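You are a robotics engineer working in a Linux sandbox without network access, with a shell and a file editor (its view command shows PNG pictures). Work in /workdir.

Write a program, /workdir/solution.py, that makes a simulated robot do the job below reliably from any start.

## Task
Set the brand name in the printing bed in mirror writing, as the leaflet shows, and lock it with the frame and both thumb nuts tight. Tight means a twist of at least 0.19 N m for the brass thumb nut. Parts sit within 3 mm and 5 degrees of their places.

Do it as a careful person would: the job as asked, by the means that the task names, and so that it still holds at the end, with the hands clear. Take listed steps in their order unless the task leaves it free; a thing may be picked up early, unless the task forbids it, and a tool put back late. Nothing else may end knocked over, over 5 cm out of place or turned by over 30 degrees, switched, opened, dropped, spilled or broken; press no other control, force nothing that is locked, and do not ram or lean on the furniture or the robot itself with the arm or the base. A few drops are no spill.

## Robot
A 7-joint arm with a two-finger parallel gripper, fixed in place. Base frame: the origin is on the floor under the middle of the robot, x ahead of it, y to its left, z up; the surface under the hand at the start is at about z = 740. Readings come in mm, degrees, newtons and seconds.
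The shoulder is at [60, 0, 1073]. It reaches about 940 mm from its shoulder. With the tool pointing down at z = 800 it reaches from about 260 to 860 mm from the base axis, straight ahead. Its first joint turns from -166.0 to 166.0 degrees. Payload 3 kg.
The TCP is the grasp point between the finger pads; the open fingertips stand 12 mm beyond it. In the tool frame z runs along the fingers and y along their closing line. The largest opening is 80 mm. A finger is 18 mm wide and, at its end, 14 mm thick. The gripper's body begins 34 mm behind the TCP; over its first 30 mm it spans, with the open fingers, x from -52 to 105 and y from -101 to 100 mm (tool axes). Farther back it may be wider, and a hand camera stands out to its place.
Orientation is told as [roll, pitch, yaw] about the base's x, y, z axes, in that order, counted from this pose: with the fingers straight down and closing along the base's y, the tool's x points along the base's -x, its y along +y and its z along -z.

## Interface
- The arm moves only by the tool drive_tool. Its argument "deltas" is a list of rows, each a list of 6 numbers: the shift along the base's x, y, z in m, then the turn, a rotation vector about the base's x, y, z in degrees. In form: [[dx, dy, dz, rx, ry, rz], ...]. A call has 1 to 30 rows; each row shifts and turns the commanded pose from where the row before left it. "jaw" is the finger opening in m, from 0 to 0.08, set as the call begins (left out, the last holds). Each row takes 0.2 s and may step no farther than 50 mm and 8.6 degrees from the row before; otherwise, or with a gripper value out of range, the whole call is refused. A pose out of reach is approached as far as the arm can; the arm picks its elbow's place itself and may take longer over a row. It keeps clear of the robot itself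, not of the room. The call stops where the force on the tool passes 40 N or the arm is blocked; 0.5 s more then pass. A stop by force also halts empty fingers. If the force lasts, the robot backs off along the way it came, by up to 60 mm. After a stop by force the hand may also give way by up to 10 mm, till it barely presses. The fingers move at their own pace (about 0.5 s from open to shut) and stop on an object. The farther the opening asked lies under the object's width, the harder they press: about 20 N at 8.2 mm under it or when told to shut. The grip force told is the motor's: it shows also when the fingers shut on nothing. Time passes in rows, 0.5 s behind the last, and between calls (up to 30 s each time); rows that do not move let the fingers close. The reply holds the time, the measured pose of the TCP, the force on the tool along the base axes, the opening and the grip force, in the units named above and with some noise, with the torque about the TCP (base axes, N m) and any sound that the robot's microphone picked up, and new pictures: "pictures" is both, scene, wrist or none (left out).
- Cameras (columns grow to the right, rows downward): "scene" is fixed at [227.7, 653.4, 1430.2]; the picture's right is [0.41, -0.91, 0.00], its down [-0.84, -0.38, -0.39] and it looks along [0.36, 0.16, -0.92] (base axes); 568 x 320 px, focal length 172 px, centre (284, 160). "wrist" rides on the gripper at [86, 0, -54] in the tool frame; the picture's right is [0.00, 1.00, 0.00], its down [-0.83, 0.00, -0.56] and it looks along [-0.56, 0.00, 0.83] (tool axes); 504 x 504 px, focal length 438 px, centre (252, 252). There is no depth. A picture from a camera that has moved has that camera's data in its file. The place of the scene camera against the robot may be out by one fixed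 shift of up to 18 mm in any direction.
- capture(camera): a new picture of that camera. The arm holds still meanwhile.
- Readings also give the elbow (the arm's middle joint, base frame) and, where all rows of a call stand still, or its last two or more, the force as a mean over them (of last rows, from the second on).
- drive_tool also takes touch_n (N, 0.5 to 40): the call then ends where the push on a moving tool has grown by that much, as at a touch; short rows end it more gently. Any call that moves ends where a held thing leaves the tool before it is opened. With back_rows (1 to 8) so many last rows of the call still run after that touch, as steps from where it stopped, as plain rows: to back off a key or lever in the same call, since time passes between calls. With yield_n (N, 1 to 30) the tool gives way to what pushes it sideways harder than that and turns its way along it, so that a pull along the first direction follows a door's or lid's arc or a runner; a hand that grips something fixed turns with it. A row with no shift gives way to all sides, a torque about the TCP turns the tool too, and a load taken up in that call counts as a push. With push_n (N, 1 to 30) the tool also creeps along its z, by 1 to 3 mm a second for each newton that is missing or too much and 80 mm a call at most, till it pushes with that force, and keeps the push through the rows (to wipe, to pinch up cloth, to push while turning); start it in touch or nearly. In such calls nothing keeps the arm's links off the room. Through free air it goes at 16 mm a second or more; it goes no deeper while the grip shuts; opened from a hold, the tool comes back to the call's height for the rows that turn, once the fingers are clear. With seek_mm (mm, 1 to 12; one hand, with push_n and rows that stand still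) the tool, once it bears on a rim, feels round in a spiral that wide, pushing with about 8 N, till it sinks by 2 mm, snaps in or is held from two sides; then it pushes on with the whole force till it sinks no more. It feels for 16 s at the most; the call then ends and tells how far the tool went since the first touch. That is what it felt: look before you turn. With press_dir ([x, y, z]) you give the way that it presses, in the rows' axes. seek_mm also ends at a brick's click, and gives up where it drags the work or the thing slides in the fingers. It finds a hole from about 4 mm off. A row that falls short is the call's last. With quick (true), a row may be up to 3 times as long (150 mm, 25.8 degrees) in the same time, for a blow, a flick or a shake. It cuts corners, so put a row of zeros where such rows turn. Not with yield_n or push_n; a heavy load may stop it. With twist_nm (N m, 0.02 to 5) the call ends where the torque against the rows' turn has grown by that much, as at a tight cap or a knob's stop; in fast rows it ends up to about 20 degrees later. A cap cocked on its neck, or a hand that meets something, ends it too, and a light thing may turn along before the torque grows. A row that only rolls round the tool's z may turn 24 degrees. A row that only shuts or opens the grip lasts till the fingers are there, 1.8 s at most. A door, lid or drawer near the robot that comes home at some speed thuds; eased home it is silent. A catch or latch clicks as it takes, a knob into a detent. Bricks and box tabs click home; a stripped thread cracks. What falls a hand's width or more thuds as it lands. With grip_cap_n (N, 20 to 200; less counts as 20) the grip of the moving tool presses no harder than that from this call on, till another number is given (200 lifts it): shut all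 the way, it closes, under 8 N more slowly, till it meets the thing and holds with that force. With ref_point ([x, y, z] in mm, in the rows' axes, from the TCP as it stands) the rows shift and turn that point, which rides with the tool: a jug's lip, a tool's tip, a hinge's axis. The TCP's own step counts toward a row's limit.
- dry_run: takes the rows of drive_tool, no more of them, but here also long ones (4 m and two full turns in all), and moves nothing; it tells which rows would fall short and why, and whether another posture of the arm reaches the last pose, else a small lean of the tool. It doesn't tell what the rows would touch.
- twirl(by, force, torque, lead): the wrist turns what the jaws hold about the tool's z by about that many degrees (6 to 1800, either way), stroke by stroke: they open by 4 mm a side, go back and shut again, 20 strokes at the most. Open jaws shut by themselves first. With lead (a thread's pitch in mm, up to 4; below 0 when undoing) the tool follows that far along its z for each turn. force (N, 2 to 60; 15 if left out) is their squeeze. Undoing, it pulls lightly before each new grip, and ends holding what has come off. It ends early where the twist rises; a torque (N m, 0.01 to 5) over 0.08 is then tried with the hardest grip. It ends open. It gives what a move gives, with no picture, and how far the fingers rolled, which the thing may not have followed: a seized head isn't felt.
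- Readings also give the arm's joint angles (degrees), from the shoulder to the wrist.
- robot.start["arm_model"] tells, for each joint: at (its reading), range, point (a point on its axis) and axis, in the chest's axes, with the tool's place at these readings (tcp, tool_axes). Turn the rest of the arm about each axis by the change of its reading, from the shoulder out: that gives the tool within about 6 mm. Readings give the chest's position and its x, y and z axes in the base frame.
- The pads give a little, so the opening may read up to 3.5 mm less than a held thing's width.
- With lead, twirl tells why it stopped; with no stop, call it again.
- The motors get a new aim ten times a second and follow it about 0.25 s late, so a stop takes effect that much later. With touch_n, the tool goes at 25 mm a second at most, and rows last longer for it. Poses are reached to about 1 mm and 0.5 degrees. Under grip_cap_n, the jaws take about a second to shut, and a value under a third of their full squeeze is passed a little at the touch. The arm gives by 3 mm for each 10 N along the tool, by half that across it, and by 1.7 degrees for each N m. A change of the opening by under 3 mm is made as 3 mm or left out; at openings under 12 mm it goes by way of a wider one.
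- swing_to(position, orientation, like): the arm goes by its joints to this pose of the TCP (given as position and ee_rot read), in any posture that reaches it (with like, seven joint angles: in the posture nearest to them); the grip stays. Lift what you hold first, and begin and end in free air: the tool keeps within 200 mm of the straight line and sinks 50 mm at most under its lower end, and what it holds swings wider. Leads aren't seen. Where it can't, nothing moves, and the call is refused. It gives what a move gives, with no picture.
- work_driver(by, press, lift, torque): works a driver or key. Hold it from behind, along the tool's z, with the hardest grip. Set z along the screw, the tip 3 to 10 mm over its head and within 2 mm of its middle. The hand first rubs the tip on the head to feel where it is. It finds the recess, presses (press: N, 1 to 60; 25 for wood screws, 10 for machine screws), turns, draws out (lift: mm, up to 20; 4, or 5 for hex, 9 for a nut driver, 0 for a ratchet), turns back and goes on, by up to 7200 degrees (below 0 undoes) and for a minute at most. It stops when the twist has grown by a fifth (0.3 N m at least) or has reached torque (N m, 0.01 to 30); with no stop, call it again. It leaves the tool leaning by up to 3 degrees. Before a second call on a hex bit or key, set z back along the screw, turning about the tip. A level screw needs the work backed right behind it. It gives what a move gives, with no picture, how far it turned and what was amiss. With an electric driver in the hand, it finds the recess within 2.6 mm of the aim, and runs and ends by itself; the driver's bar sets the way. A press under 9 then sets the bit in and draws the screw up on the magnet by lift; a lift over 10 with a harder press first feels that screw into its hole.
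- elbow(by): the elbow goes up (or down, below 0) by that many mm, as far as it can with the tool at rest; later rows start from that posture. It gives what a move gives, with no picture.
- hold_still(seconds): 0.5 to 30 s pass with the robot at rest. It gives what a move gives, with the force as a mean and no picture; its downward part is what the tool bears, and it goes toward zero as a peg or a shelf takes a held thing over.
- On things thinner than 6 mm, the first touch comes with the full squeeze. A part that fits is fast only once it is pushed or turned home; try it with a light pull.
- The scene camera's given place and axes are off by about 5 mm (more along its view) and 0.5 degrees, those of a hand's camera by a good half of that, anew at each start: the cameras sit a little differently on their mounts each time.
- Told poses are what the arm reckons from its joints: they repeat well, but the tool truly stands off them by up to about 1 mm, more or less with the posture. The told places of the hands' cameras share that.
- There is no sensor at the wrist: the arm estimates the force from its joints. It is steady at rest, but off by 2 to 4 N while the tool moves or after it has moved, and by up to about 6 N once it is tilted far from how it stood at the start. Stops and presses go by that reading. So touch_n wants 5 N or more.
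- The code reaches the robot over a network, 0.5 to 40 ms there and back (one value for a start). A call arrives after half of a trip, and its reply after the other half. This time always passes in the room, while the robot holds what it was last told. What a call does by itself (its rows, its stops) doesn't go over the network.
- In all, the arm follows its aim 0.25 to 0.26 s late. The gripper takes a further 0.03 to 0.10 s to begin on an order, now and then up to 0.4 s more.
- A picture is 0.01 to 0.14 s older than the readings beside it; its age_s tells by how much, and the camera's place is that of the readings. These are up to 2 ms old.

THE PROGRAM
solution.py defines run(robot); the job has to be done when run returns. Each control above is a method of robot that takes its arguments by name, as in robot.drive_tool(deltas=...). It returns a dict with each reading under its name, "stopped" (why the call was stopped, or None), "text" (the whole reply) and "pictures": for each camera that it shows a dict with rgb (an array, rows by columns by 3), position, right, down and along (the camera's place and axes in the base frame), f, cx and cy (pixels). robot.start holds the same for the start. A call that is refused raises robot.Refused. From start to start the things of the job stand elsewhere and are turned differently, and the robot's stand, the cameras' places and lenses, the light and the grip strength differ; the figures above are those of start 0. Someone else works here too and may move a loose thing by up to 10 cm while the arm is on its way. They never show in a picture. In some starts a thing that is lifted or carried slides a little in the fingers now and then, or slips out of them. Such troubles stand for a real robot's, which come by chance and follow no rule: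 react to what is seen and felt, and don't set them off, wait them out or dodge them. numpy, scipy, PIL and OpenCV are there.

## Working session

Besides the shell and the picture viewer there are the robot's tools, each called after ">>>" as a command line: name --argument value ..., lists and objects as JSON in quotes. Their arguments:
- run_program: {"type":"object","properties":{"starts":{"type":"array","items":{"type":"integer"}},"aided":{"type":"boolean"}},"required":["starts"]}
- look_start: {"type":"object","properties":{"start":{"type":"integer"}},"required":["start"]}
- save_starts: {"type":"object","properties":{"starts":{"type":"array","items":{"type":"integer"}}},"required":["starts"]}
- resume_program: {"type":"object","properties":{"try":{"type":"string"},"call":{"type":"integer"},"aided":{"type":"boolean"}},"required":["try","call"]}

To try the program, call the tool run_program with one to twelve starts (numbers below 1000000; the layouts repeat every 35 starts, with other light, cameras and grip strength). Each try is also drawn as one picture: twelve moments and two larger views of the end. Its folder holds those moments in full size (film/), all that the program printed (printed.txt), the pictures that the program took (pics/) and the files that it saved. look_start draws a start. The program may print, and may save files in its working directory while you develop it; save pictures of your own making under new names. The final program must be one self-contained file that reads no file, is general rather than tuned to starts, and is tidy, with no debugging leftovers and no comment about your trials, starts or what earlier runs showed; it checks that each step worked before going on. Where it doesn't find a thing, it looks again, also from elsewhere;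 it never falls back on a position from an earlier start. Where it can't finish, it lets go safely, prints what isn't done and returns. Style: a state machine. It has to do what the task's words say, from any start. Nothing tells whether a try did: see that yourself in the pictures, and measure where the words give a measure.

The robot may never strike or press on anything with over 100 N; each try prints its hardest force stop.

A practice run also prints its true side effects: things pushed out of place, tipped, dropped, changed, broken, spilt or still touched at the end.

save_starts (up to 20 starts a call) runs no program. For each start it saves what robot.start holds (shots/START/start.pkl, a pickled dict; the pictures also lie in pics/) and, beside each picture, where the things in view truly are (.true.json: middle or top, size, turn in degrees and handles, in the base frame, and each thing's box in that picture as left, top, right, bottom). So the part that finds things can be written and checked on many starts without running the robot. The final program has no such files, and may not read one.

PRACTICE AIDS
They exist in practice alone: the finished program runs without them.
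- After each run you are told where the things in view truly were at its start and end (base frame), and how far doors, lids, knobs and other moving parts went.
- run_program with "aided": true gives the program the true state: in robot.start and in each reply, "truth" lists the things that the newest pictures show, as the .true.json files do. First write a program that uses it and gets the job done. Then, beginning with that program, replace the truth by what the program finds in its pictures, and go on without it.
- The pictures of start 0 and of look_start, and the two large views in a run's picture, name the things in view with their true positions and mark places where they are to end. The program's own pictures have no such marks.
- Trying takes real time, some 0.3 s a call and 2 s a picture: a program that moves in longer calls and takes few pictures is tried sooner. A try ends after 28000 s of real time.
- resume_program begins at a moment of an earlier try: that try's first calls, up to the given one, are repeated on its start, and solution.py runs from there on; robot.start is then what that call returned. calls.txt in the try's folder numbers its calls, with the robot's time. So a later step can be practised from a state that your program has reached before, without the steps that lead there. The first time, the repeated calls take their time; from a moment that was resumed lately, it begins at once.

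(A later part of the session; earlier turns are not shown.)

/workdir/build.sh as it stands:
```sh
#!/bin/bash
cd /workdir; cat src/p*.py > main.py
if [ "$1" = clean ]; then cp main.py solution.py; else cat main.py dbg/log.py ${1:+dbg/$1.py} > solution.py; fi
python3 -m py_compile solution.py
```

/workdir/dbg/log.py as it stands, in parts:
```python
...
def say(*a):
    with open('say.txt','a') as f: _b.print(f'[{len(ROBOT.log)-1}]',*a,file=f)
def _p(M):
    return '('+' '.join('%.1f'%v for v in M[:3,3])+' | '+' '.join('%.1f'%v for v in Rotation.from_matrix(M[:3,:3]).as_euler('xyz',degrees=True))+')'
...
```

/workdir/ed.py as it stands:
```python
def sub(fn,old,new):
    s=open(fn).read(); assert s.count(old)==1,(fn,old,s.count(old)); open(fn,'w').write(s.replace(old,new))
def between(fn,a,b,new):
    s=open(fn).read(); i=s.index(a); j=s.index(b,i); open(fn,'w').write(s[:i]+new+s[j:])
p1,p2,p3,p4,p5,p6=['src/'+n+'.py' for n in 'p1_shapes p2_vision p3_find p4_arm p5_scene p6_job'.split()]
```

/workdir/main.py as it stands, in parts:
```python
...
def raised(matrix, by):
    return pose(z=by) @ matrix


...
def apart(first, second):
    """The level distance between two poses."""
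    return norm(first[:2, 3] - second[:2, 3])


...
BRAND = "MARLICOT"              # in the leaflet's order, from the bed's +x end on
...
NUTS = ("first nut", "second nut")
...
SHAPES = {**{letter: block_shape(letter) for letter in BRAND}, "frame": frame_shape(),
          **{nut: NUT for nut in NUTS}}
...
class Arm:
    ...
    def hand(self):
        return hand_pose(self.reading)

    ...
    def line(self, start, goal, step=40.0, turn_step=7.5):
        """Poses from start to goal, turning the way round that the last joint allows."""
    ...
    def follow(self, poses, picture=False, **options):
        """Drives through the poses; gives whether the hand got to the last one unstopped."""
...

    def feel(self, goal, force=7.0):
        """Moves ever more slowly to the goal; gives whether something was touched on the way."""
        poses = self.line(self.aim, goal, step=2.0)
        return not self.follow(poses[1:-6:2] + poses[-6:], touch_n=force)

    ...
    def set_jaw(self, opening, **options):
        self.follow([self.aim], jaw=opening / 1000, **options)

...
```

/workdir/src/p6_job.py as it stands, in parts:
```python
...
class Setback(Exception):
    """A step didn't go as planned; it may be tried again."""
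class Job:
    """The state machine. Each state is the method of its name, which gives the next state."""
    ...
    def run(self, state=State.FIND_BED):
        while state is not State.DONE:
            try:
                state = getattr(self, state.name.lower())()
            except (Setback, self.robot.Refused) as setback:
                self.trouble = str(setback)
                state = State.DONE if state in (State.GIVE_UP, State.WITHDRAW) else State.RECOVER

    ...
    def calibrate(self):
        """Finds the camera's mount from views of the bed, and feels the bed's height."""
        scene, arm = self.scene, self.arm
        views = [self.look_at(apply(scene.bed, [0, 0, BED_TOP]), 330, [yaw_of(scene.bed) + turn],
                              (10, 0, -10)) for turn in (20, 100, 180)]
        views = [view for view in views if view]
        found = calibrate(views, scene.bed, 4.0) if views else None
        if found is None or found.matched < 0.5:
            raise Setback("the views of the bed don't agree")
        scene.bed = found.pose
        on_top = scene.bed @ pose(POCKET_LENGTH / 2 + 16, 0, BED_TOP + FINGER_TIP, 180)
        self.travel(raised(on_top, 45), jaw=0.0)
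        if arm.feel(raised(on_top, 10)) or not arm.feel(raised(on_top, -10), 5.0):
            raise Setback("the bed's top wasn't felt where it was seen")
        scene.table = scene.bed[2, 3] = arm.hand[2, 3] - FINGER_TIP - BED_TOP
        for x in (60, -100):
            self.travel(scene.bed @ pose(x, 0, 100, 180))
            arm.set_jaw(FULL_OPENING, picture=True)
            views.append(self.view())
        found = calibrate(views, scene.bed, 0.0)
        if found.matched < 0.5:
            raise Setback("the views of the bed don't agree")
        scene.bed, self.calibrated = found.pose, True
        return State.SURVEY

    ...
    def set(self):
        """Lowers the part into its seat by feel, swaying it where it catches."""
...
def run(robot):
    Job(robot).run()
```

```bash
cd /workdir && python3 - <<'E'
from ed import *
sub(p4,'''    def feel(self, goal, force=7.0):
        """Moves ever more slowly to the goal; gives whether something was touched on the way."""
        poses = self.line(self.aim, goal, step=2.0)''','''    def feel(self, goal, force=7.0, step=2.0):
        """Moves ever more slowly to the goal; gives whether something was touched on the way."""
        poses = self.line(self.aim, goal, step)''')
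sub(p6,"not arm.feel(raised(on_top, -10), 5.0):","not arm.feel(raised(on_top, -10), 5.0, step=0.7):")
E
cat > dbg/drops.py <<'E'


# harness: lets parts fall on purpose over the bed
def experiment(robot):
    rng=np.random.default_rng(int(robot.start['pictures']['wrist']['rgb'].sum())%100000)
    todo=set(rng.choice(list(BRAND),DROP_LETTERS,replace=False))|set(DROP_OTHERS)
    say('DROPS',sorted(todo))
    tr=Job.travel
    def travel(self,goal,**o):
        if self.held is not None and self.part in todo and o.get('picture'):
            todo.discard(self.part)
            way=self.planner.way(goal,self.arm.opening,[(SHAPES[self.part],self.held)])
            d=rng.uniform(0,60); k=max(i for i,h in enumerate(way) if i==0 or apart(h,goal)>d)
            a,b=way[k],way[min(k+1,len(way)-1)]
            at=self.arm.line(a,b,3.0); at=at[rng.integers(len(at))]
            self.arm.follow(way[:k+1]+[at]); self.arm.set_jaw(self.arm.opening+rng.uniform(2,8)); self.arm.set_jaw(0.0)
            say('  DROPPED',self.part,'at',_p(inv(self.scene.bed)@self.arm.hand@self.held))
            raise Setback('dropped on purpose')
        return tr(self,goal,**o)
    Job.travel=travel
    Job(robot).run()
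DROP_LETTERS=2; DROP_OTHERS=['frame',*NUTS]
E
./build.sh drops; grep -n "step=0.7" -B2 -A2 src/p6_job.py
```

```text
250-        on_top = scene.bed @ pose(POCKET_LENGTH / 2 + 16, 0, BED_TOP + FINGER_TIP, 180)
251-        self.travel(raised(on_top, 45), jaw=0.0)
252:        if arm.feel(raised(on_top, 10)) or not arm.feel(raised(on_top, -10), 5.0, step=0.7):
253-            raise Setback("the bed's top wasn't felt where it was seen")
254-        scene.table = scene.bed[2, 3] = arm.hand[2, 3] - FINGER_TIP - BED_TOP
```

>>> run_program --starts '[18,20,21,23,24,28,29,31,25,3,7,0]' --aided true

```text
start 18: the program ran to its end; ended at 1088 s after 387 calls; force stops 0; side effects: type nut1 on the floor; picture: runs/027_start18/film.png
truly, at the start (base frame, mm): letter m block middle [152.0, 723.0, 756.0], turned 178.0 degrees; letter a block middle [267.0, 501.0, 756.0], turned -104.0 degrees; letter r block middle [355.0, 444.0, 756.0], turned -64.0 degrees; letter l block middle [597.0, 361.0, 756.0], turned -66.0 degrees; letter i block middle [384.0, 506.0, 756.0], turned -30.0 degrees; letter c block middle [304.0, 764.0, 756.0], turned -66.0 degrees; letter o block middle [506.0, 306.0, 756.0], turned -49.0 degrees; letter t block middle [244.0, 575.0, 756.0], turned -164.0 degrees; locking frame middle [629.0, 528.0, 756.0], turned -43.0 degrees; brass thumb nut middle [248.0, 693.0, 747.0], turned 133.0 degrees; brass thumb nut middle [509.0, 374.0, 747.0], turned -79.0 degrees; printing bed middle [430.0, 571.0, 759.0], turned -45.0 degrees; frame rest middle [538.0, 614.0, 747.0], turned -44.0 degrees
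truly, at the end (base frame, mm): letter m block middle [484.0, 518.0, 768.0], turned -45.0 degrees; letter a block middle [464.0, 538.0, 768.0], turned -45.0 degrees; letter r block middle [446.0, 555.0, 768.0], turned -45.0 degrees; letter l block middle [432.0, 570.0, 768.0], turned -45.0 degrees; letter i block middle [419.0, 582.0, 768.0], turned -45.0 degrees; letter c block middle [407.0, 595.0, 768.0], turned -45.0 degrees; letter o block middle [391.0, 611.0, 768.0], turned 135.0 degrees; letter t block middle [374.0, 627.0, 768.0], turned -45.0 degrees; locking frame middle [431.0, 571.0, 764.0], turned 135.0 degrees; brass thumb nut middle [248.0, 693.0, 747.0], turned 133.0 degrees; brass thumb nut middle [1148.0, 488.0, 7.0], turned 106.0 degrees; printing bed middle [430.0, 571.0, 759.0], turned -45.0 degrees
Not done: first nut, second nut. Last trouble: the part 'first nut' wasn't found.
real 1579 cpu 83 calls 388

start 20: the program ran to its end; ended at 1087 s after 368 calls; force stops 0; side effects: none; picture: runs/027_start20/film.png
truly, at the start (base frame, mm): letter m block middle [85.0, 654.0, 756.0], turned 93.0 degrees; letter a block middle [-23.0, 620.0, 756.0], turned 73.0 degrees; letter r block middle [124.0, 454.0, 756.0], turned 170.0 degrees; letter l block middle [380.0, 298.0, 756.0], turned -5.0 degrees; letter i block middle [255.0, 285.0, 756.0], turned 1.0 degrees; letter c block middle [102.0, 793.0, 756.0], turned -93.0 degrees; letter o block middle [453.0, 347.0, 756.0], turned -63.0 degrees; letter t block middle [50.0, 499.0, 756.0], turned 135.0 degrees; locking frame middle [338.0, 516.0, 756.0], turned -46.0 degrees; brass thumb nut middle [175.0, 680.0, 747.0], turned -155.0 degrees; brass thumb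 nut middle [199.0, 394.0, 747.0], turned 30.0 degrees; frame rest middle [338.0, 516.0, 747.0], turned -46.0 degrees; printing bed middle [253.0, 465.0, 759.0], turned -45.0 degrees
truly, at the end (base frame, mm): letter m block middle [306.0, 411.0, 768.0], turned -45.0 degrees; letter a block middle [287.0, 431.0, 768.0], turned -45.0 degrees; letter r block middle [270.0, 449.0, 768.0], turned -45.0 degrees; letter l block middle [254.0, 464.0, 768.0], turned -45.0 degrees; letter i block middle [238.0, 322.0, 746.0], turned -85.0 degrees; letter c block middle [102.0, 793.0, 756.0], turned -93.0 degrees; letter o block middle [453.0, 347.0, 756.0], turned -63.0 degrees; letter t block middle [50.0, 499.0, 756.0], turned 135.0 degrees; locking frame middle [338.0, 516.0, 756.0], turned -46.0 degrees; brass thumb nut middle [175.0, 680.0, 747.0], turned -155.0 degrees; brass thumb nut middle [199.0, 394.0, 747.0], turned 30.0 degrees; printing bed middle [253.0, 465.0, 759.0], turned -45.0 degrees; frame rest middle [338.0, 516.0, 747.0], turned -46.0 degrees
solution.py:1341: UserWarning: Gimbal lock detected. Setting third angle to zero since it is not possible to uniquely determine all angles.
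  state = getattr(self, state.name.lower())()
Not done: I, C, O, T, frame, first nut, second nut. Last trouble: the arm was stopped on its way.
real 1510 cpu 69 calls 369

start 21: the program ran to its end; ended at 299 s after 94 calls; force stops 0; side effects: none; picture: runs/027_start21/film.png
truly, at the start (base frame, mm): letter m block middle [201.0, 489.0, 756.0], turned -147.0 degrees; letter a block middle [186.0, 763.0, 756.0], turned -154.0 degrees; letter r block middle [580.0, 434.0, 756.0], turned -2.0 degrees; letter l block middle [349.0, 272.0, 756.0], turned -143.0 degrees; letter i block middle [431.0, 311.0, 756.0], turned -80.0 degrees; letter c block middle [162.0, 551.0, 756.0], turned -179.0 degrees; letter o block middle [266.0, 467.0, 756.0], turned -14.0 degrees; letter t block middle [307.0, 394.0, 756.0], turned 81.0 degrees; locking frame middle [448.0, 634.0, 756.0], turned -50.0 degrees; brass thumb nut middle [42.0, 592.0, 747.0], turned -89.0 degrees; brass thumb nut middle [531.0, 384.0, 747.0], turned 8.0 degrees; printing bed middle [324.0, 536.0, 759.0], turned -45.0 degrees; frame rest middle [448.0, 634.0, 747.0], turned -50.0 degrees
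truly, at the end (base frame, mm): letter m block middle [381.0, 496.0, 778.0], turned -49.0 degrees; letter a block middle [186.0, 763.0, 756.0], turned -154.0 degrees; letter r block middle [580.0, 434.0, 756.0], turned -2.0 degrees; letter l block middle [349.0, 272.0, 756.0], turned -143.0 degrees; letter i block middle [431.0, 311.0, 756.0], turned -80.0 degrees; letter c block middle [162.0, 551.0, 756.0], turned -179.0 degrees; letter o block middle [266.0, 467.0, 756.0], turned -14.0 degrees; letter t block middle [307.0, 394.0, 756.0], turned 81.0 degrees; locking frame middle [448.0, 634.0, 756.0], turned -50.0 degrees; brass thumb nut middle [42.0, 592.0, 747.0], turned -89.0 degrees; brass thumb nut middle [531.0, 384.0, 747.0], turned 8.0 degrees; printing bed middle [324.0, 536.0, 759.0], turned -45.0 degrees
Not done: M, A, R, L, I, C, O, T, frame, first nut, second nut. Last trouble: the part 'M' wasn't found.
real 493 cpu 38 calls 95

start 23: the program ran to its end; ended at 1330 s after 486 calls; force stops 0; side effects: none; picture: runs/027_start23/film.png
truly, at the start (base frame, mm): letter m block middle [358.0, 571.0, 756.0], turned 177.0 degrees; letter a block middle [483.0, 453.0, 756.0], turned 105.0 degrees; letter r block middle [549.0, -94.0, 756.0], turned 123.0 degrees; letter l block middle [589.0, -24.0, 756.0], turned -49.0 degrees; letter i block middle [376.0, 30.0, 756.0], turned 94.0 degrees; letter c block middle [403.0, 205.0, 756.0], turned -71.0 degrees; letter o block middle [473.0, -77.0, 756.0], turned -101.0 degrees; letter t block middle [393.0, 280.0, 756.0], turned 44.0 degrees; locking frame middle [613.0, 263.0, 756.0], turned -95.0 degrees; brass thumb nut middle [375.0, 385.0, 747.0], turned 179.0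 degrees; brass thumb nut middle [704.0, -71.0, 747.0], turned 42.0 degrees; printing bed middle [508.0, 200.0, 759.0], turned -90.0 degrees; frame rest middle [613.0, 263.0, 747.0], turned -95.0 degrees
truly, at the end (base frame, mm): letter m block middle [509.0, 124.0, 768.0], turned -90.0 degrees; letter a block middle [508.0, 153.0, 768.0], turned -90.0 degrees; letter r block middle [508.0, 177.0, 768.0], turned -90.0 degrees; letter l block middle [508.0, 199.0, 768.0], turned -90.0 degrees; letter i block middle [508.0, 215.0, 768.0], turned 90.0 degrees; letter c block middle [508.0, 233.0, 768.0], turned -90.0 degrees; letter o block middle [508.0, 256.0, 768.0], turned -90.0 degrees; letter t block middle [508.0, 279.0, 768.0], turned -90.0 degrees; locking frame middle [509.0, 200.0, 764.0], turned -90.0 degrees; brass thumb nut middle [375.0, 385.0, 747.0], turned 179.0 degrees; brass thumb nut middle [495.0, -28.0, 747.0], turned -2.0 degrees; printing bed middle [508.0, 200.0, 759.0], turned -90.0 degrees; frame rest middle [626.0, 264.0, 747.0], turned -88.0 degrees; leaflet middle [790.0, 236.0, 873.0], turned -91.0 degrees
truly, parts that move: light switch rocker turns from -7 (shut) to 7 (open) degrees: 7 at the start, 7 to 7 on the way, 7 at the end
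Not done: first nut, second nut. Last trouble: the part 'first nut' isn't where it was.
real 1827 cpu 78 calls 487

start 24: the program ran to its end; ended at 1547 s after 714 calls; force stops 0; side effects: none; picture: runs/027_start24/film.png
truly, at the start (base frame, mm): letter m block middle [525.0, 262.0, 756.0], turned -127.0 degrees; letter a block middle [569.0, 517.0, 756.0], turned -179.0 degrees; letter r block middle [505.0, -140.0, 756.0], turned -109.0 degrees; letter l block middle [499.0, 88.0, 756.0], turned 31.0 degrees; letter i block middle [661.0, -90.0, 756.0], turned -72.0 degrees; letter c block middle [566.0, 335.0, 756.0], turned 95.0 degrees; letter o block middle [526.0, 1.0, 756.0], turned 161.0 degrees; letter t block middle [494.0, 401.0, 756.0], turned -110.0 degrees; locking frame middle [736.0, 158.0, 756.0], turned -99.0 degrees; brass thumb nut middle [716.0, 396.0, 747.0], turned -131.0 degrees; brass thumb nut middle [569.0, -131.0, 747.0], turned 151.0 degrees; printing bed middle [608.0, 150.0, 759.0], turned -90.0 degrees
truly, at the end (base frame, mm): letter m block middle [608.0, 74.0, 768.0], turned -90.0 degrees; letter a block middle [607.0, 102.0, 768.0], turned -90.0 degrees; letter r block middle [607.0, 126.0, 768.0], turned -90.0 degrees; letter l block middle [608.0, 148.0, 768.0], turned -90.0 degrees; letter i block middle [607.0, 164.0, 768.0], turned 90.0 degrees; letter c block middle [608.0, 182.0, 768.0], turned -90.0 degrees; letter o block middle [607.0, 205.0, 768.0], turned -90.0 degrees; letter t block middle [608.0, 229.0, 768.0], turned -92.0 degrees; locking frame middle [608.0, 149.0, 764.0], turned -90.0 degrees; brass thumb nut middle [651.0, 394.0, 747.0], turned 105.0 degrees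; brass thumb nut middle [607.0, 20.0, 774.0], turned 137.0 degrees; printing bed middle [608.0, 150.0, 759.0], turned -90.0 degrees; frame rest middle [738.0, 159.0, 747.0], turned -98.0 degrees; leaflet middle [954.0, 239.0, 873.0], turned -88.0 degrees
truly, parts that move: light switch rocker turns from -7 (shut) to 7 (open) degrees: 7 at the start, 7 to 7 on the way, 7 at the end
Not done: second nut. Last trouble: the part 'second nut' isn't where it was.
real 2230 cpu 67 calls 715

start 28: the program ran to its end; ended at 1375 s after 681 calls; force stops 0; side effects: none; picture: runs/027_start28/film.png
truly, at the start (base frame, mm): letter m block middle [116.0, 654.0, 756.0], turned -166.0 degrees; letter a block middle [277.0, 429.0, 756.0], turned 151.0 degrees; letter r block middle [577.0, 368.0, 756.0], turned -77.0 degrees; letter l block middle [527.0, 223.0, 756.0], turned -64.0 degrees; letter i block middle [353.0, 331.0, 756.0], turned -3.0 degrees; letter c block middle [196.0, 538.0, 756.0], turned 138.0 degrees; letter o block middle [707.0, 445.0, 756.0], turned 13.0 degrees; letter t block middle [296.0, 712.0, 756.0], turned -115.0 degrees; locking frame middle [501.0, 553.0, 756.0], turned 151.0 degrees; brass thumb nut middle [356.0, 734.0, 747.0], turned 58.0 degrees; brass thumb nut middle [415.0, 237.0, 747.0], turned -117.0 degrees; printing bed middle [359.0, 501.0, 759.0], turned -45.0 degrees; frame rest middle [481.0, 530.0, 747.0], turned -36.0 degrees; leaflet middle [592.0, 743.0, 873.0], turned -46.0 degrees
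truly, at the end (base frame, mm): letter m block middle [412.0, 446.0, 768.0], turned -45.0 degrees; letter a block middle [392.0, 466.0, 768.0], turned -45.0 degrees; letter r block middle [374.0, 483.0, 768.0], turned -45.0 degrees; letter l block middle [359.0, 498.0, 768.0], turned -45.0 degrees; letter i block middle [348.0, 510.0, 768.0], turned 135.0 degrees; letter c block middle [335.0, 522.0, 768.0], turned -45.0 degrees; letter o block middle [319.0, 539.0, 768.0], turned 135.0 degrees; letter t block middle [303.0, 555.0, 768.0], turned -45.0 degrees; locking frame middle [359.0, 499.0, 764.0], turned 135.0 degrees; brass thumb nut middle [267.0, 592.0, 774.0], turned 113.0 degrees; brass thumb nut middle [449.0, 407.0, 774.0], turned -106.0 degrees; printing bed middle [358.0, 500.0, 759.0], turned -45.0 degrees; frame rest middle [481.0, 531.0, 747.0], turned -37.0 degrees; leaflet middle [592.0, 743.0, 873.0], turned -46.0 degrees
real 2187 cpu 66 calls 682

start 29: the program ran to its end; ended at 1487 s after 735 calls; force stops 2, the hardest at 40 N; side effects: none; picture: runs/027_start29/film.png
truly, at the start (base frame, mm): letter m block middle [294.0, 374.0, 756.0], turned -98.0 degrees; letter a block middle [210.0, 373.0, 756.0], turned -45.0 degrees; letter r block middle [396.0, 275.0, 756.0], turned 57.0 degrees; letter l block middle [283.0, 303.0, 756.0], turned -137.0 degrees; letter i block middle [453.0, 162.0, 756.0], turned -95.0 degrees; letter c block middle [166.0, 744.0, 756.0], turned -17.0 degrees; letter o block middle [557.0, 346.0, 756.0], turned 84.0 degrees; letter t block middle [86.0, 785.0, 756.0], turned 47.0 degrees; locking frame middle [416.0, 552.0, 756.0], turned -43.0 degrees; brass thumb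 nut middle [519.0, 194.0, 747.0], turned 151.0 degrees
truly, at the end (base frame, mm): letter m block middle [376.0, 411.0, 768.0], turned -45.0 degrees; letter a block middle [357.0, 431.0, 768.0], turned -45.0 degrees; letter r block middle [339.0, 448.0, 768.0], turned -45.0 degrees; letter l block middle [324.0, 463.0, 768.0], turned -45.0 degrees; letter i block middle [312.0, 475.0, 768.0], turned -46.0 degrees; letter c block middle [300.0, 488.0, 768.0], turned -46.0 degrees; letter o block middle [283.0, 505.0, 768.0], turned 134.0 degrees; letter t block middle [267.0, 521.0, 768.0], turned -46.0 degrees; locking frame middle [323.0, 465.0, 764.0], turned 135.0 degrees; brass thumb nut middle [232.0, 557.0, 774.0], turned -49.0 degrees; brass thumb nut middle [414.0, 372.0, 774.0], turned -88.0 degrees; printing bed middle [323.0, 465.0, 759.0], turned -45.0 degrees; frame rest middle [415.0, 551.0, 747.0], turned -43.0 degrees; leaflet middle [558.0, 707.0, 873.0], turned -56.0 degrees
solution.py:1341: UserWarning: Gimbal lock detected. Setting third angle to zero since it is not possible to uniquely determine all angles.
  state = getattr(self, state.name.lower())()
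real 2095 cpu 53 calls 736

start 31: the program ran to its end; ended at 552 s after 187 calls; force stops 0; side effects: none; picture: runs/027_start31/film.png
truly, at the start (base frame, mm): letter m block middle [83.0, 755.0, 756.0], turned 10.0 degrees; letter a block middle [226.0, 652.0, 756.0], turned -72.0 degrees; letter r block middle [610.0, 448.0, 756.0], turned 41.0 degrees; letter l block middle [646.0, 393.0, 756.0], turned 150.0 degrees; letter i block middle [361.0, 354.0, 756.0], turned -43.0 degrees; letter c block middle [289.0, 493.0, 756.0], turned -20.0 degrees; letter o block middle [524.0, 349.0, 756.0], turned 159.0 degrees; letter t block middle [164.0, 750.0, 756.0], turned 139.0 degrees; locking frame middle [484.0, 651.0, 756.0], turned 131.0 degrees; brass thumb nut middle [692.0, 457.0, 747.0], turned -33.0 degrees; printing bed middle [394.0, 536.0, 759.0], turned -45.0 degrees
truly, at the end (base frame, mm): letter m block middle [448.0, 482.0, 768.0], turned -45.0 degrees; letter l block middle [433.0, 494.0, 794.0], turned -2.0 degrees; letter i block middle [361.0, 354.0, 756.0], turned -43.0 degrees; letter c block middle [289.0, 493.0, 756.0], turned -20.0 degrees; letter o block middle [524.0, 349.0, 756.0], turned 159.0 degrees; letter t block middle [164.0, 750.0, 756.0], turned 139.0 degrees; locking frame middle [484.0, 651.0, 756.0], turned 131.0 degrees; brass thumb nut middle [692.0, 457.0, 747.0], turned -33.0 degrees; printing bed middle [394.0, 536.0, 759.0], turned -45.0 degrees
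truly, parts that move: light switch rocker turns from -7 (shut) to 7 (open) degrees: 7 at the start, 7 to 7 on the way, 7 at the end
Not done: L, I, C, O, T, frame, first nut, second nut. Last trouble: the part 'L' wasn't found.
real 929 cpu 68 calls 188

start 25: the program ran to its end; ended at 388 s after 186 calls; force stops 0; side effects: none; picture: runs/027_start25/film.png
truly, at the start (base frame, mm): letter m block middle [76.0, 621.0, 756.0], turned -94.0 degrees; letter a block middle [195.0, 697.0, 756.0], turned -128.0 degrees; letter r block middle [331.0, 147.0, 756.0], turned -17.0 degrees; letter l block middle [405.0, 212.0, 756.0], turned 17.0 degrees; letter i block middle [208.0, 248.0, 756.0], turned 74.0 degrees; letter c block middle [172.0, 316.0, 756.0], turned -134.0 degrees; letter o block middle [182.0, 416.0, 756.0], turned 73.0 degrees; letter t block middle [-27.0, 637.0, 756.0], turned 0.0 degrees; locking frame middle [500.0, 364.0, 752.0], turned 130.0 degrees; brass thumb nut middle [340.0, 251.0, 747.0], turned 46.0 degrees
truly, at the end (base frame, mm): letter m block middle [342.0, 376.0, 768.0], turned -45.0 degrees; letter a block middle [323.0, 396.0, 768.0], turned -45.0 degrees; letter r block middle [305.0, 414.0, 768.0], turned -45.0 degrees; letter i block middle [247.0, 284.0, 756.0], turned -5.0 degrees; letter c block middle [172.0, 316.0, 756.0], turned -134.0 degrees; letter o block middle [182.0, 416.0, 756.0], turned 73.0 degrees; letter t block middle [-27.0, 637.0, 756.0], turned 0.0 degrees; locking frame middle [500.0, 364.0, 752.0], turned 130.0 degrees; brass thumb nut middle [340.0, 251.0, 747.0], turned 46.0 degrees; printing bed middle [289.0, 430.0, 759.0], turned -45.0 degrees; frame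 rest middle [370.0, 511.0, 747.0], turned -45.0 degrees
Not done: I, C, O, T, frame, first nut, second nut. Last trouble: the arm was stopped on its way.
real 729 cpu 24 calls 187

start 3: the program ran to its end; ended at 461 s after 195 calls; force stops 0; side effects: none; picture: runs/027_start3/film.png
truly, at the start (base frame, mm): letter m block middle [178.0, 513.0, 756.0], turned -146.0 degrees; letter a block middle [100.0, 748.0, 756.0], turned 116.0 degrees; letter r block middle [465.0, 332.0, 756.0], turned -63.0 degrees; letter l block middle [312.0, 321.0, 756.0], turned 19.0 degrees; letter i block middle [482.0, 491.0, 756.0], turned -101.0 degrees; letter c block middle [295.0, 440.0, 756.0], turned 156.0 degrees; letter o block middle [361.0, 373.0, 756.0], turned -164.0 degrees; locking frame middle [339.0, 701.0, 754.0], turned 137.0 degrees; brass thumb nut middle [451.0, 454.0, 747.0], turned 143.0 degrees; printing bed middle [288.0, 571.0, 759.0], turned -45.0 degrees
truly, at the end (base frame, mm): letter m block middle [342.0, 518.0, 768.0], turned -45.0 degrees; letter a block middle [322.0, 537.0, 768.0], turned -45.0 degrees; letter r block middle [305.0, 556.0, 768.0], turned -45.0 degrees; letter l block middle [196.0, 512.0, 756.0], turned -147.0 degrees; letter i block middle [482.0, 491.0, 756.0], turned -101.0 degrees; letter c block middle [295.0, 440.0, 756.0], turned 156.0 degrees; letter o block middle [361.0, 373.0, 756.0], turned -164.0 degrees; locking frame middle [339.0, 701.0, 754.0], turned 137.0 degrees; brass thumb nut middle [451.0, 454.0, 747.0], turned 143.0 degrees; printing bed middle [289.0, 571.0, 759.0], turned -45.0 degrees; frame rest middle [370.0, 653.0, 747.0], turned -45.0 degrees; leaflet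 middle [514.0, 786.0, 873.0], turned -45.0 degrees
Not done: L, I, C, O, T, frame, first nut, second nut. Last trouble: the part 'L' wasn't put down.
real 820 cpu 30 calls 196

start 7: the program ran to its end; ended at 395 s after 185 calls; force stops 0; side effects: none; picture: runs/027_start7/film.png
truly, at the start (base frame, mm): letter m block middle [512.0, 293.0, 756.0], turned 80.0 degrees; letter a block middle [468.0, 360.0, 756.0], turned -47.0 degrees; letter r block middle [381.0, 12.0, 756.0], turned -138.0 degrees; letter l block middle [434.0, -106.0, 756.0], turned 18.0 degrees; letter i block middle [340.0, -93.0, 756.0], turned 147.0 degrees; letter c block middle [431.0, 437.0, 756.0], turned -138.0 degrees; letter o block middle [528.0, -96.0, 756.0], turned -27.0 degrees; letter t block middle [640.0, 218.0, 756.0], turned -170.0 degrees; locking frame middle [613.0, -71.0, 756.0], turned -93.0 degrees; brass thumb nut middle [596.0, 470.0, 747.0], turned 172.0 degrees; brass thumb nut middle [427.0, 164.0, 747.0], turned 39.0 degrees; printing bed middle [508.0, 100.0, 759.0], turned -90.0 degrees; frame rest middle [610.0, 53.0, 747.0], turned -92.0 degrees; leaflet middle [836.0, 50.0, 873.0], turned -97.0 degrees; corner post middle [518.0, 550.0, 775.0], turned -90.0 degrees; pour cone middle [418.0, 540.0, 758.0], turned 180.0 degrees
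truly, at the end (base frame, mm): letter m block middle [509.0, 24.0, 768.0], turned -90.0 degrees; letter a block middle [508.0, 53.0, 768.0], turned -90.0 degrees; letter r block middle [389.0, -32.0, 751.0], turned -30.0 degrees; letter l block middle [434.0, -106.0, 756.0], turned 18.0 degrees; letter i block middle [340.0, -93.0, 756.0], turned 147.0 degrees; letter c block middle [431.0, 437.0, 756.0], turned -138.0 degrees; letter o block middle [528.0, -96.0, 756.0], turned -27.0 degrees; letter t block middle [640.0, 218.0, 756.0], turned -170.0 degrees; locking frame middle [613.0, -71.0, 756.0], turned -93.0 degrees; brass thumb nut middle [596.0, 470.0, 747.0], turned 172.0 degrees; brass thumb nut middle [427.0, 164.0, 747.0], turned 39.0 degrees; printing bed middle [508.0, 100.0, 759.0], turned -90.0 degrees; frame rest middle [610.0, 53.0, 747.0], turned -92.0 degrees
truly, parts that move: light switch rocker turns from -7 (shut) to 7 (open) degrees: 7 at the start, 7 to 7 on the way, 7 at the end
Not done: R, L, I, C, O, T, frame, first nut, second nut. Last trouble: the arm was stopped on its way.
real 655 cpu 27 calls 186

start 0: the program ran to its end; ended at 1549 s after 645 calls; force stops 1, the hardest at 40 N; side effects: none; picture: runs/027_start0/film.png
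truly, at the start (base frame, mm): letter m block middle [156.0, 732.0, 756.0], turned 19.0 degrees; letter a block middle [228.0, 483.0, 756.0], turned -6.0 degrees; letter r block middle [571.0, 411.0, 756.0], turned 25.0 degrees; letter l block middle [441.0, 312.0, 756.0], turned -161.0 degrees; letter i block middle [361.0, 310.0, 756.0], turned 163.0 degrees; letter c block middle [104.0, 632.0, 756.0], turned -132.0 degrees; letter o block middle [323.0, 387.0, 756.0], turned 13.0 degrees; letter t block middle [107.0, 784.0, 756.0], turned -106.0 degrees; locking frame middle [255.0, 777.0, 742.0], turned -47.0 degrees; brass thumb nut middle [227.0, 660.0, 747.0], turned 20.0 degrees; brass thumb nut middle [561.0, 346.0, 747.0], turned -141.0 degrees; printing bed middle [359.0, 501.0, 759.0], turned -45.0 degrees; frame rest middle [440.0, 582.0, 747.0], turned -45.0 degrees
truly, at the end (base frame, mm): letter m block middle [413.0, 446.0, 768.0], turned -45.0 degrees; letter a block middle [394.0, 466.0, 768.0], turned -45.0 degrees; letter r block middle [376.0, 484.0, 768.0], turned -45.0 degrees; letter l block middle [361.0, 499.0, 768.0], turned -45.0 degrees; letter i block middle [349.0, 510.0, 768.0], turned -45.0 degrees; letter c block middle [337.0, 523.0, 768.0], turned -45.0 degrees; letter o block middle [320.0, 539.0, 768.0], turned 135.0 degrees; letter t block middle [303.0, 556.0, 768.0], turned -45.0 degrees; locking frame middle [359.0, 500.0, 764.0], turned -45.0 degrees; brass thumb nut middle [451.0, 408.0, 774.0], turned -83.0 degrees; printing bed middle [360.0, 500.0, 759.0], turned -45.0 degrees
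solution.py:1341: UserWarning: Gimbal lock detected. Setting third angle to zero since it is not possible to uniquely determine all angles.
  state = getattr(self, state.name.lower())()
Not done: second nut. Last trouble: the part 'second nut' wasn't found.
real 2054 cpu 127 calls 646
```

```bash
cd /workdir; cat sy.py pv.py resume.py; for s in 21 31 ; do echo "== $s"; grep -vE 'swing|stroke' runs/027_start$s/say.txt | awk '/DROPPED/{f=1} f' | cut -c1-230 | head -60; done
```

```text
import sys,re
run,a,b=sys.argv[1],int(sys.argv[2]),int(sys.argv[3]); on=False
for l in open(f'runs/{run}/say.txt'):
    m=re.match(r'\[(\d+)\]',l)
    if m: on=a<=int(m[1])<=b
    if on and ('stop: touch' not in l or len(sys.argv)>4): print(l.rstrip()[:210])
# pv.py RUN:call[,call..] ... : plain wrist pictures
from ov import *
ims=[]
for a in sys.argv[1:]:
    run,calls=a.split(':'); log,cam,bed=opened(run)
    for i in map(int,calls.split(',')):
        im=log[i][2]['pictures']['wrist']['rgb'][::-1,::-1].copy(); cv2.putText(im,f'{run[-7:]}:{i}',(5,20),0,.7,(255,0,0),2); ims.append(im)
grid(ims,3)
# python3 resume.py RUN CALL [state] : builds solution.py that goes on from that state
import pickle,sys,base64,os,zlib
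run,call=sys.argv[1],int(sys.argv[2]); S=pickle.load(open(f'runs/{run}/states.pkl','rb'))
keys=[k for k in S if k[0]==call and (len(sys.argv)<4 or k[1]==sys.argv[3])]; k=keys[0]; print(k)
import numpy as np
from PIL import Image
start=pickle.load(open(f'runs/{run}/log.pkl','rb'))[0][2]
open('dbg/_resume.py','w').write(f'''
def experiment(robot):
    import base64,zlib
    job_vars,grasp,scene_vars,told,mount,arm_vars,votes,tried=_pickle.loads(zlib.decompress(base64.b64decode({base64.b64encode(zlib.compress(S[k]))!r})))
    now=robot.start; robot.start=_pickle.loads(base64.b64decode({base64.b64encode(pickle.dumps(start))!r}))
    job=Job(robot); robot.start=job.arm.reading=now
    vars(job).update(job_vars); job.grasp=grasp and Grasp(*grasp); vars(job.scene).update(scene_vars); vars(job.arm).update(arm_vars)
    _unvotes(job.scene,votes); job.planner.tried=tried
    job.camera.told_mount,job.camera.mount=told,mount
    globals().get('tweak',lambda j:0)(job)
    job.run(State.{(sys.argv[4] if len(sys.argv)>4 else k[1]).upper()})
''')
os.system('./build.sh _resume')
== 21
[35]   DROPPED M at (62.2 -12.7 54.6 | 0.1 0.2 -10.5)
[35]   !! Setback dropped on purpose
[35] RECOVER M t=94
[38] SEARCH M t=98
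[42]     silhouette 4 None
[42] SURVEY M t=117
[53]     silhouette 10 None
[53]     loose ['A', 'C', 'R', 'T', 'L', 'O', 'I', 'first nut', 'second nut', 'frame']
[53] SURVEY M t=152
[63]     silhouette 10 None
[63]     loose ['A', 'C', 'R', 'T', 'L', 'O', 'I', 'first nut', 'second nut', 'frame']
[63] SURVEY M t=187
[73]     silhouette 10 None
[73]     loose ['A', 'C', 'R', 'T', 'L', 'O', 'I', 'first nut', 'second nut', 'frame']
[73] SURVEY M t=222
[83]     silhouette 10 None
[83]     loose ['A', 'C', 'R', 'T', 'L', 'O', 'I', 'first nut', 'second nut', 'frame']
[83] SURVEY M t=257
[93]     silhouette 10 None
[93]     loose ['A', 'C', 'R', 'T', 'L', 'O', 'I', 'first nut', 'second nut', 'frame']
[93] GIVE_UP M t=293
[93] WITHDRAW M t=293
== 31
[63]   DROPPED A at (27.4 -2.4 55.0 | 0.1 0.2 -2.1)
[63]   !! Setback dropped on purpose
[63] RECOVER A t=168
[66] SEARCH A t=171
[70]     silhouette 4 like 1.06 tilt 13
[70]     at (30.1 -3.7 17.9 | -13.4 -1.1 -3.3) grasp (0.0 0.0 32.0 | 0.0 0.0 0.0) (36.0, 48.0, 0, False) cost 26 TRUE ([30.0, -0.6, 32.7], -4, 15)
[70] PICK A t=191
[75]     width 35.0 force 33.9 [-1.0, -0.7, 2.0]
[75] SHIFT A t=203
[77]     stop: touch [351.7, 437.7, 773.4] [-2.2, -0.6, 2.1] 35.0 
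[80]     to (40.0 -100.0 0.0 | 0.0 0.0 0.0) TRUE ([39.9, -99.6, 15.7], 0, 0)
[80] INSPECT A t=214
[82] LOCATE A t=223
[83]     at (39.3 -98.9 -0.0 | 0.0 0.0 -0.1) grasp (0.0 0.0 27.0 | 0.0 0.0 180.0) (36.0, 48.0, 0, True) cost 1 TRUE ([39.4, -99.5, 15.7], 0, 0)
[83] PICK A t=226
[88]     held (0.3 -0.1 -26.3 | 0.1 0.6 179.8) change (0.3 -0.1 0.3 | -0.1 -0.7 -0.2) m0.60 s1.00
[88]     width 35.3 force 33.8 [-1.5, -0.1, 0.4]
[88] SET A t=239
[89]     held (0.2 0.0 -26.2 | -0.1 0.7 180.0) change (-0.2 0.0 0.1 | 0.2 -0.0 0.2) m0.57 s1.00
[89]     bed change (0.3 -0.3 0.0 | 0.0 0.0 -0.0) m0.72 s0.33
[99]     stop: touch [427.0, 502.9, 778.7] [-4.3, 1.5, 0.7] 35.3 
[102] INSPECT A t=256
[104]     seated 2 A ok (0.4 -0.4 0.8 | 0.0 0.0 -0.0) m0.93
[104] LOCATE R t=264
[105]     at (214.5 90.4 -0.0 | 0.0 0.0 85.8) grasp (-0.1 0.0 27.0 | 0.0 0.0 180.0) (36.0, 48.0, 0, True) cost 2 TRUE ([214.9, 89.9, 15.7], 86, 0)
[105] PICK R t=268
[110]     held (0.8 -0.1 -26.1 | -0.1 0.8 180.0) change (0.1 -0.1 0.3 | 0.1 -0.7 -0.0) m0.66 s1.00
[110]     width 35.3 force 33.9 [-2.1, 1.0, -0.3]
[110] SET R t=283
[111]     held (0.8 0.0 -26.1 | -0.2 0.8 -180.0) change (-0.0 0.0 0.0 | 0.1 0.0 0.0) m0.64 s1.00
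[111]     bed change (-0.8 -0.2 0.0 | 0.0 0.0 0.1) m0.76 s0.39
[114]     stop: touch [410.1, 520.4, 778.7] [-2.9, 2.1, 1.3] 35.3 
[117] INSPECT R t=296
[119]     seated 2 R ok (0.4 0.4 0.9 | 0.0 0.0 -0.2) m0.91
[119] LOCATE L t=304
[120]     at (279.3 77.9 -0.0 | 0.0 0.0 -165.3) grasp (-1.5 0.0 27.0 | 0.0 0.0 180.0) (36.0, 48.0, 0, True) cost 1 TRUE ([279.4, 76.7, 15.8], -165, 0)
[120] PICK L t=309
[125]     held (-1.2 -0.1 -26.5 | 0.0 0.6 179.8) change (0.2 -0.1 0.2 | -0.0 -0.7 -0.2) m0.66 s1.00
[125]     width 35.3 force 34.4 [-2.4, 0.1, -0.9]
[125] SET L t=321
[128]   DROPPED L at (37.2 9.6 55.1 | -0.2 0.0 -22.9)
[128]   !! Setback dropped on purpose
[128] RECOVER L t=328
[131] SEARCH L t=331
[135]     silhouette 4 None
[135] SURVEY L t=350
[146]     silhouette 10 None
[146]     loose ['I', 'C', 'O', 'T', 'first nut', 'second nut', 'frame']
[146] SURVEY L t=387
[156]     silhouette 10 None
[156]     loose ['I', 'C', 'O', 'T', 'first nut', 'second nut', 'frame']
[156] SURVEY L t=426
[166]     silhouette 10 None
[166]     loose ['I', 'C', 'O', 'T', 'first nut', 'second nut', 'frame']
[166] SURVEY L t=465
[176]     silhouette 10 None
[176]     loose ['I', 'C', 'O', 'T', 'first nut', 'second nut', 'frame']
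[176] SURVEY L t=504
[186]     silhouette 10 None
[186]     loose ['I', 'C', 'O', 'T', 'first nut', 'second nut', 'frame']
```

```bash
cd /workdir && cat ov.py data.py; python3 pv.py 027_start21:39,40,41 027_start31:132,133,134
```

```text
from data import *
import sys
def draw(view,items,scale=2,crop=None):
    im=cv2.resize(np.clip(view.rgb,0,255).astype(np.uint8),None,fx=scale,fy=scale,interpolation=cv2.INTER_CUBIC)
    for shape,P,c in items:
        _,px,_,_,_=projected_edges(view,shape,inv(view.eye)@P,view.whole)
        for u in px: cv2.circle(im,tuple(int(v) for v in (u+0.5)*scale),1,c,-1)
    if crop: im=im[crop[1]*scale:crop[3]*scale,crop[0]*scale:crop[2]*scale]
    return im[::-1,::-1].copy()
def grid(ims,n=4):
    ims=ims+[ims[0]*0]*(-len(ims)%n)
    cv2.imwrite('v/a.png',np.vstack([np.hstack(ims[i:i+n]) for i in range(0,len(ims),n)])[:,:,::-1])
def opened(run):
    log=load(run); cam=Camera(log[0][2]); table,bed,leaf,cam.mount=pickle.load(open(f'runs/{run}/cal.pkl','rb')); return log,cam,bed
def helds(run):
    out={}; part=None
    for l in open(f'runs/{run}/say.txt'):
        m=re.match(r'\[(\d+)\] [A-Z_]+ (.*) t=',l)
        if m: part=m[2]
        m=re.match(r'\[(\d+)\] +held \(([^)]*)\)',l)
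        if m: v=[float(x) for x in m[2].replace('|','').split()]; out[int(m[1])]=(part,pose(*v[:3],*v[:2:-1]))
    return out
if __name__=='__main__':
    run=sys.argv[1]; log,cam,bed=opened(run); H=helds(run); ims=[]
    for i in map(int,sys.argv[2:]):
        v=View(log[i][2],cam)
        ims.append(draw(v,[(SHAPES[H[i][0]],v.hand@H[i][1],(0,255,255))],2,(120,230,384,504)) if i in H and H[i][0]!='frame' else cv2.resize(draw(v,[(SHAPES[H[i][0]],v.hand@H[i][1],(0,255,255))] if i in H else [],2),(528,548),interpolation=cv2.INTER_AREA)); cv2.putText(ims[-1],str(i),(5,20),0,.7,(255,0,0),2)
    grid(ims,3)
from main import *
import pickle,glob,os,re
def load(run):
    log=pickle.load(open(f'runs/{run}/log.pkl','rb'))
    files=sorted(glob.glob(f'runs/{run}/pics/*_wrist.png')); rs=[r for n,kw,r in log if 'wrist' in r['pictures']]
    for r,f in zip(rs[::-1],files[::-1]): r['pictures']['wrist']['rgb']=cv2.imread(f)[:,:,::-1].copy()
    return log
def truths(log):
    T=[]
    for n,kw,r in log:
        for t in r.get('truth',[]):
            if not any(u['name']==t['name'] and u['centre']==t['centre'] for u in T): T.append(t)
    return T
SURVEYS=sorted(os.path.basename(p) for p in glob.glob('runs/01[01]_start*'))
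def survey(run):
    fn=f'v/{run}.pkl'
    log=load(run); cam=Camera(log[0][2])
    pics=[r for n,kw,r in log[1:] if 'wrist' in r['pictures']]
    V=[View(r,cam) for r in pics]
    if os.path.exists(fn): bed,leaf,cam.mount=pickle.load(open(fn,'rb'))
    else:
        bed=find_bed(V[-17],740.,BED); leaf=find_leaflet(V[-16],bed)
        touch=[r for n,kw,r in log if 'touch_n' in kw][0]; 
        bed=calibrate(V[-15:-12],bed,4).pose; bed[2,3]=touch['position'][2]-34
        bed=calibrate(V[-15:-10],bed,0).pose
        pickle.dump((bed,leaf,cam.mount),open(fn,'wb'))
    class R: start=log[0][2]
    return dict(views=V[-10:],all=V,bed=bed,leaflet=leaf,table=bed[2,3],truth=truths(log),arm=Arm(R),camera=cam)
def scene_of(d):
    sc=Scene(d['table']); sc.bed=d['bed']; sc.leaflet=d['leaflet']; best={}; nuts=[]
    for v in d['views']:
        for l,f in find_blocks(v,sc.table):
            if l not in best or f.matched>best[l].matched: best[l]=f
        for f in find_nuts(v,sc.table):
            if all(apart(f.pose,n)>10 for n in nuts): nuts.append(f.pose)
    sc.loose={l:f.pose for l,f in best.items()}; sc.loose.update(zip(NUTS,nuts)); sc.loose['frame']=find_frame(d['views'],sc.table+15).pose
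    sc.carve(d["views"]+d["all"][-15:-12])
    return sc
```

View /workdir/v/a.png

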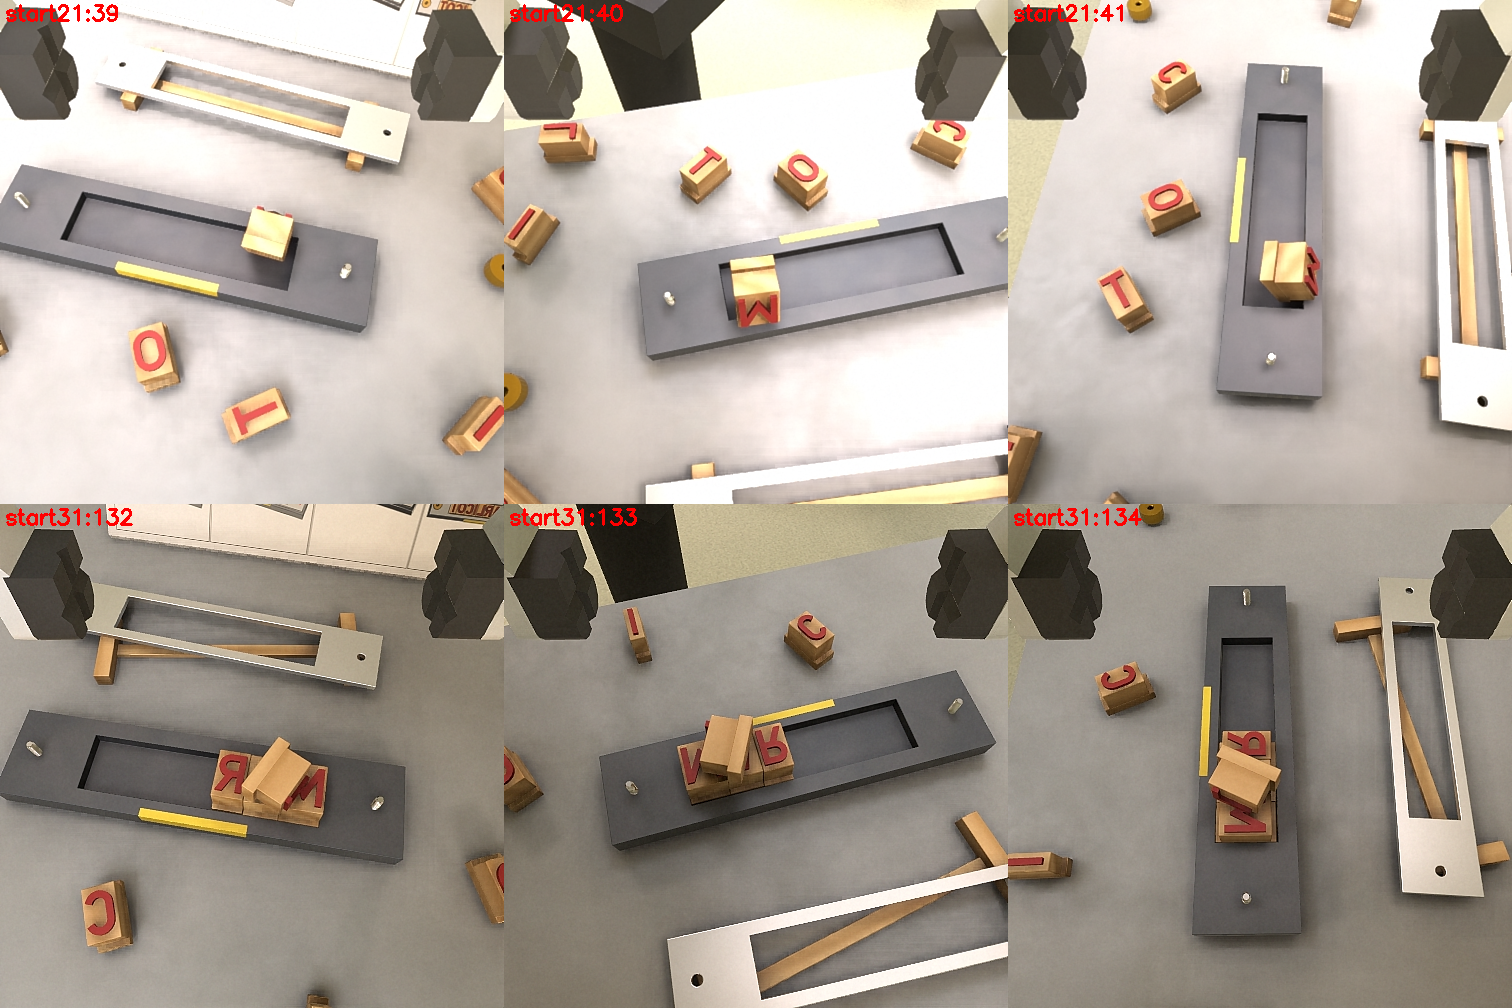

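```bash
cd /workdir && for s in 25 3 7 ; do echo "== $s"; grep -vE 'swing|stroke|bed change|seated' runs/027_start$s/say.txt | awk '/DROPPED/{f=1} f' | cut -c1-220 | tail -42; done
```

```text
== 25
[133] RECOVER I t=326
[135] SHIFT I t=329
[137]   !! Setback the part 'I' wasn't put down
[137] RECOVER I t=334
[139] SHIFT I t=337
[141]     stop: touch [245.7, 269.1, 767.3] [0.0, 1.4, -1.7] 12.8 
[144]     to (80.0 -140.0 0.0 | 0.0 0.0 40.0) TRUE ([73.4, -132.2, 15.8], 40, 0)
[144] INSPECT I t=348
[145]   !! Setback the arm was stopped on its way
[145] RECOVER I t=349
[148] SEARCH I t=353
[149]   !! Setback the arm was stopped on its way
[149] RECOVER I t=354
[152] SEARCH I t=357
[153]   !! Setback the arm was stopped on its way
[153] RECOVER I t=358
[156] SEARCH I t=361
[157]   !! Setback the arm was stopped on its way
[157] RECOVER I t=362
[160] SEARCH I t=365
[161]   !! Setback the arm was stopped on its way
[161] RECOVER I t=366
[164] SEARCH I t=368
[165]   !! Setback the arm was stopped on its way
[165] RECOVER I t=369
[168] SEARCH I t=372
[169]   !! Setback the arm was stopped on its way
[169] RECOVER I t=373
[172] SEARCH I t=375
[173]   !! Setback the arm was stopped on its way
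[173] RECOVER I t=377
[176] SEARCH I t=379
[177]   !! Setback the arm was stopped on its way
[177] RECOVER I t=380
[180] SEARCH I t=383
[181]   !! Setback the arm was stopped on its way
[181] RECOVER I t=384
[184] SEARCH I t=386
[185]   !! Setback the arm was stopped on its way
[185] RECOVER I t=387
[185] GIVE_UP I t=387
[185] WITHDRAW I t=387
== 3
[154]     stop: touch [201.9, 516.9, 781.4] [-0.2, 0.0, 2.7] 31.0 
[154]   !! Setback the part 'L' wasn't put down
[154] RECOVER L t=376
[156] SHIFT L t=379
[158]     stop: touch [202.4, 517.5, 781.6] [-0.2, -0.9, 4.2] 31.0 
[158]   !! Setback the part 'L' wasn't put down
[158] RECOVER L t=385
[160] SHIFT L t=388
[162]     stop: touch [202.9, 516.9, 781.5] [0.8, -0.7, 2.9] 31.0 
[162]   !! Setback the part 'L' wasn't put down
[162] RECOVER L t=394
[164] SHIFT L t=397
[166]     stop: touch [202.6, 517.0, 781.5] [-0.4, -0.5, 2.3] 31.0 
[166]   !! Setback the part 'L' wasn't put down
[166] RECOVER L t=402
[168] SHIFT L t=405
[170]     stop: touch [204.0, 517.1, 781.5] [-0.1, 1.2, 1.9] 31.0 
[170]   !! Setback the part 'L' wasn't put down
[170] RECOVER L t=411
[172] SHIFT L t=414
[174]     stop: touch [203.3, 517.1, 781.6] [-0.1, -0.2, 2.0] 31.0 
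[174]   !! Setback the part 'L' wasn't put down
[174] RECOVER L t=420
[176] SHIFT L t=423
[178]     stop: touch [204.1, 516.9, 781.6] [0.6, 0.7, 2.3] 31.0 
[178]   !! Setback the part 'L' wasn't put down
[178] RECOVER L t=429
[180] SHIFT L t=432
[182]     stop: touch [203.8, 516.5, 781.5] [-0.2, -0.6, 2.4] 31.0 
[182]   !! Setback the part 'L' wasn't put down
[182] RECOVER L t=437
[184] SHIFT L t=440
[186]     stop: touch [204.3, 515.8, 781.6] [-1.8, 1.1, 2.3] 31.0 
[186]   !! Setback the part 'L' wasn't put down
[186] RECOVER L t=446
[188] SHIFT L t=449
[190]     stop: touch [203.8, 516.0, 781.5] [-0.5, 1.3, 2.5] 31.0 
[190]   !! Setback the part 'L' wasn't put down
[190] RECOVER L t=455
[190] GIVE_UP L t=455
[191]     stop: touch [203.9, 516.1, 781.5] [0.0, 0.4, 3.6] 30.8 
[194] WITHDRAW L t=460
== 7
[132] RECOVER R t=353
[135] SEARCH R t=355
[136]   !! Setback the arm was stopped on its way
[136] RECOVER R t=356
[139] SEARCH R t=358
[140]   !! Setback the arm was stopped on its way
[140] RECOVER R t=359
[143] SEARCH R t=362
[144]   !! Setback the arm was stopped on its way
[144] RECOVER R t=362
[147] SEARCH R t=365
[148]   !! Setback the arm was stopped on its way
[148] RECOVER R t=366
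[151] SEARCH R t=368
[152]   !! Setback the arm was stopped on its way
[152] RECOVER R t=369
[155] SEARCH R t=371
[156]   !! Setback the arm was stopped on its way
[156] RECOVER R t=372
[159] SEARCH R t=374
[160]   !! Setback the arm was stopped on its way
[160] RECOVER R t=375
[163] SEARCH R t=377
[164]   !! Setback the arm was stopped on its way
[164] RECOVER R t=378
[167] SEARCH R t=380
[168]   !! Setback the arm was stopped on its way
[168] RECOVER R t=381
[171] SEARCH R t=384
[172]   !! Setback the arm was stopped on its way
[172] RECOVER R t=384
[175] SEARCH R t=387
[176]   !! Setback the arm was stopped on its way
[176] RECOVER R t=388
[179] SEARCH R t=390
[180]   !! Setback the arm was stopped on its way
[180] RECOVER R t=391
[183] SEARCH R t=393
[184]   !! Setback the arm was stopped on its way
[184] RECOVER R t=394
[184] GIVE_UP R t=394
[184] WITHDRAW R t=394
```

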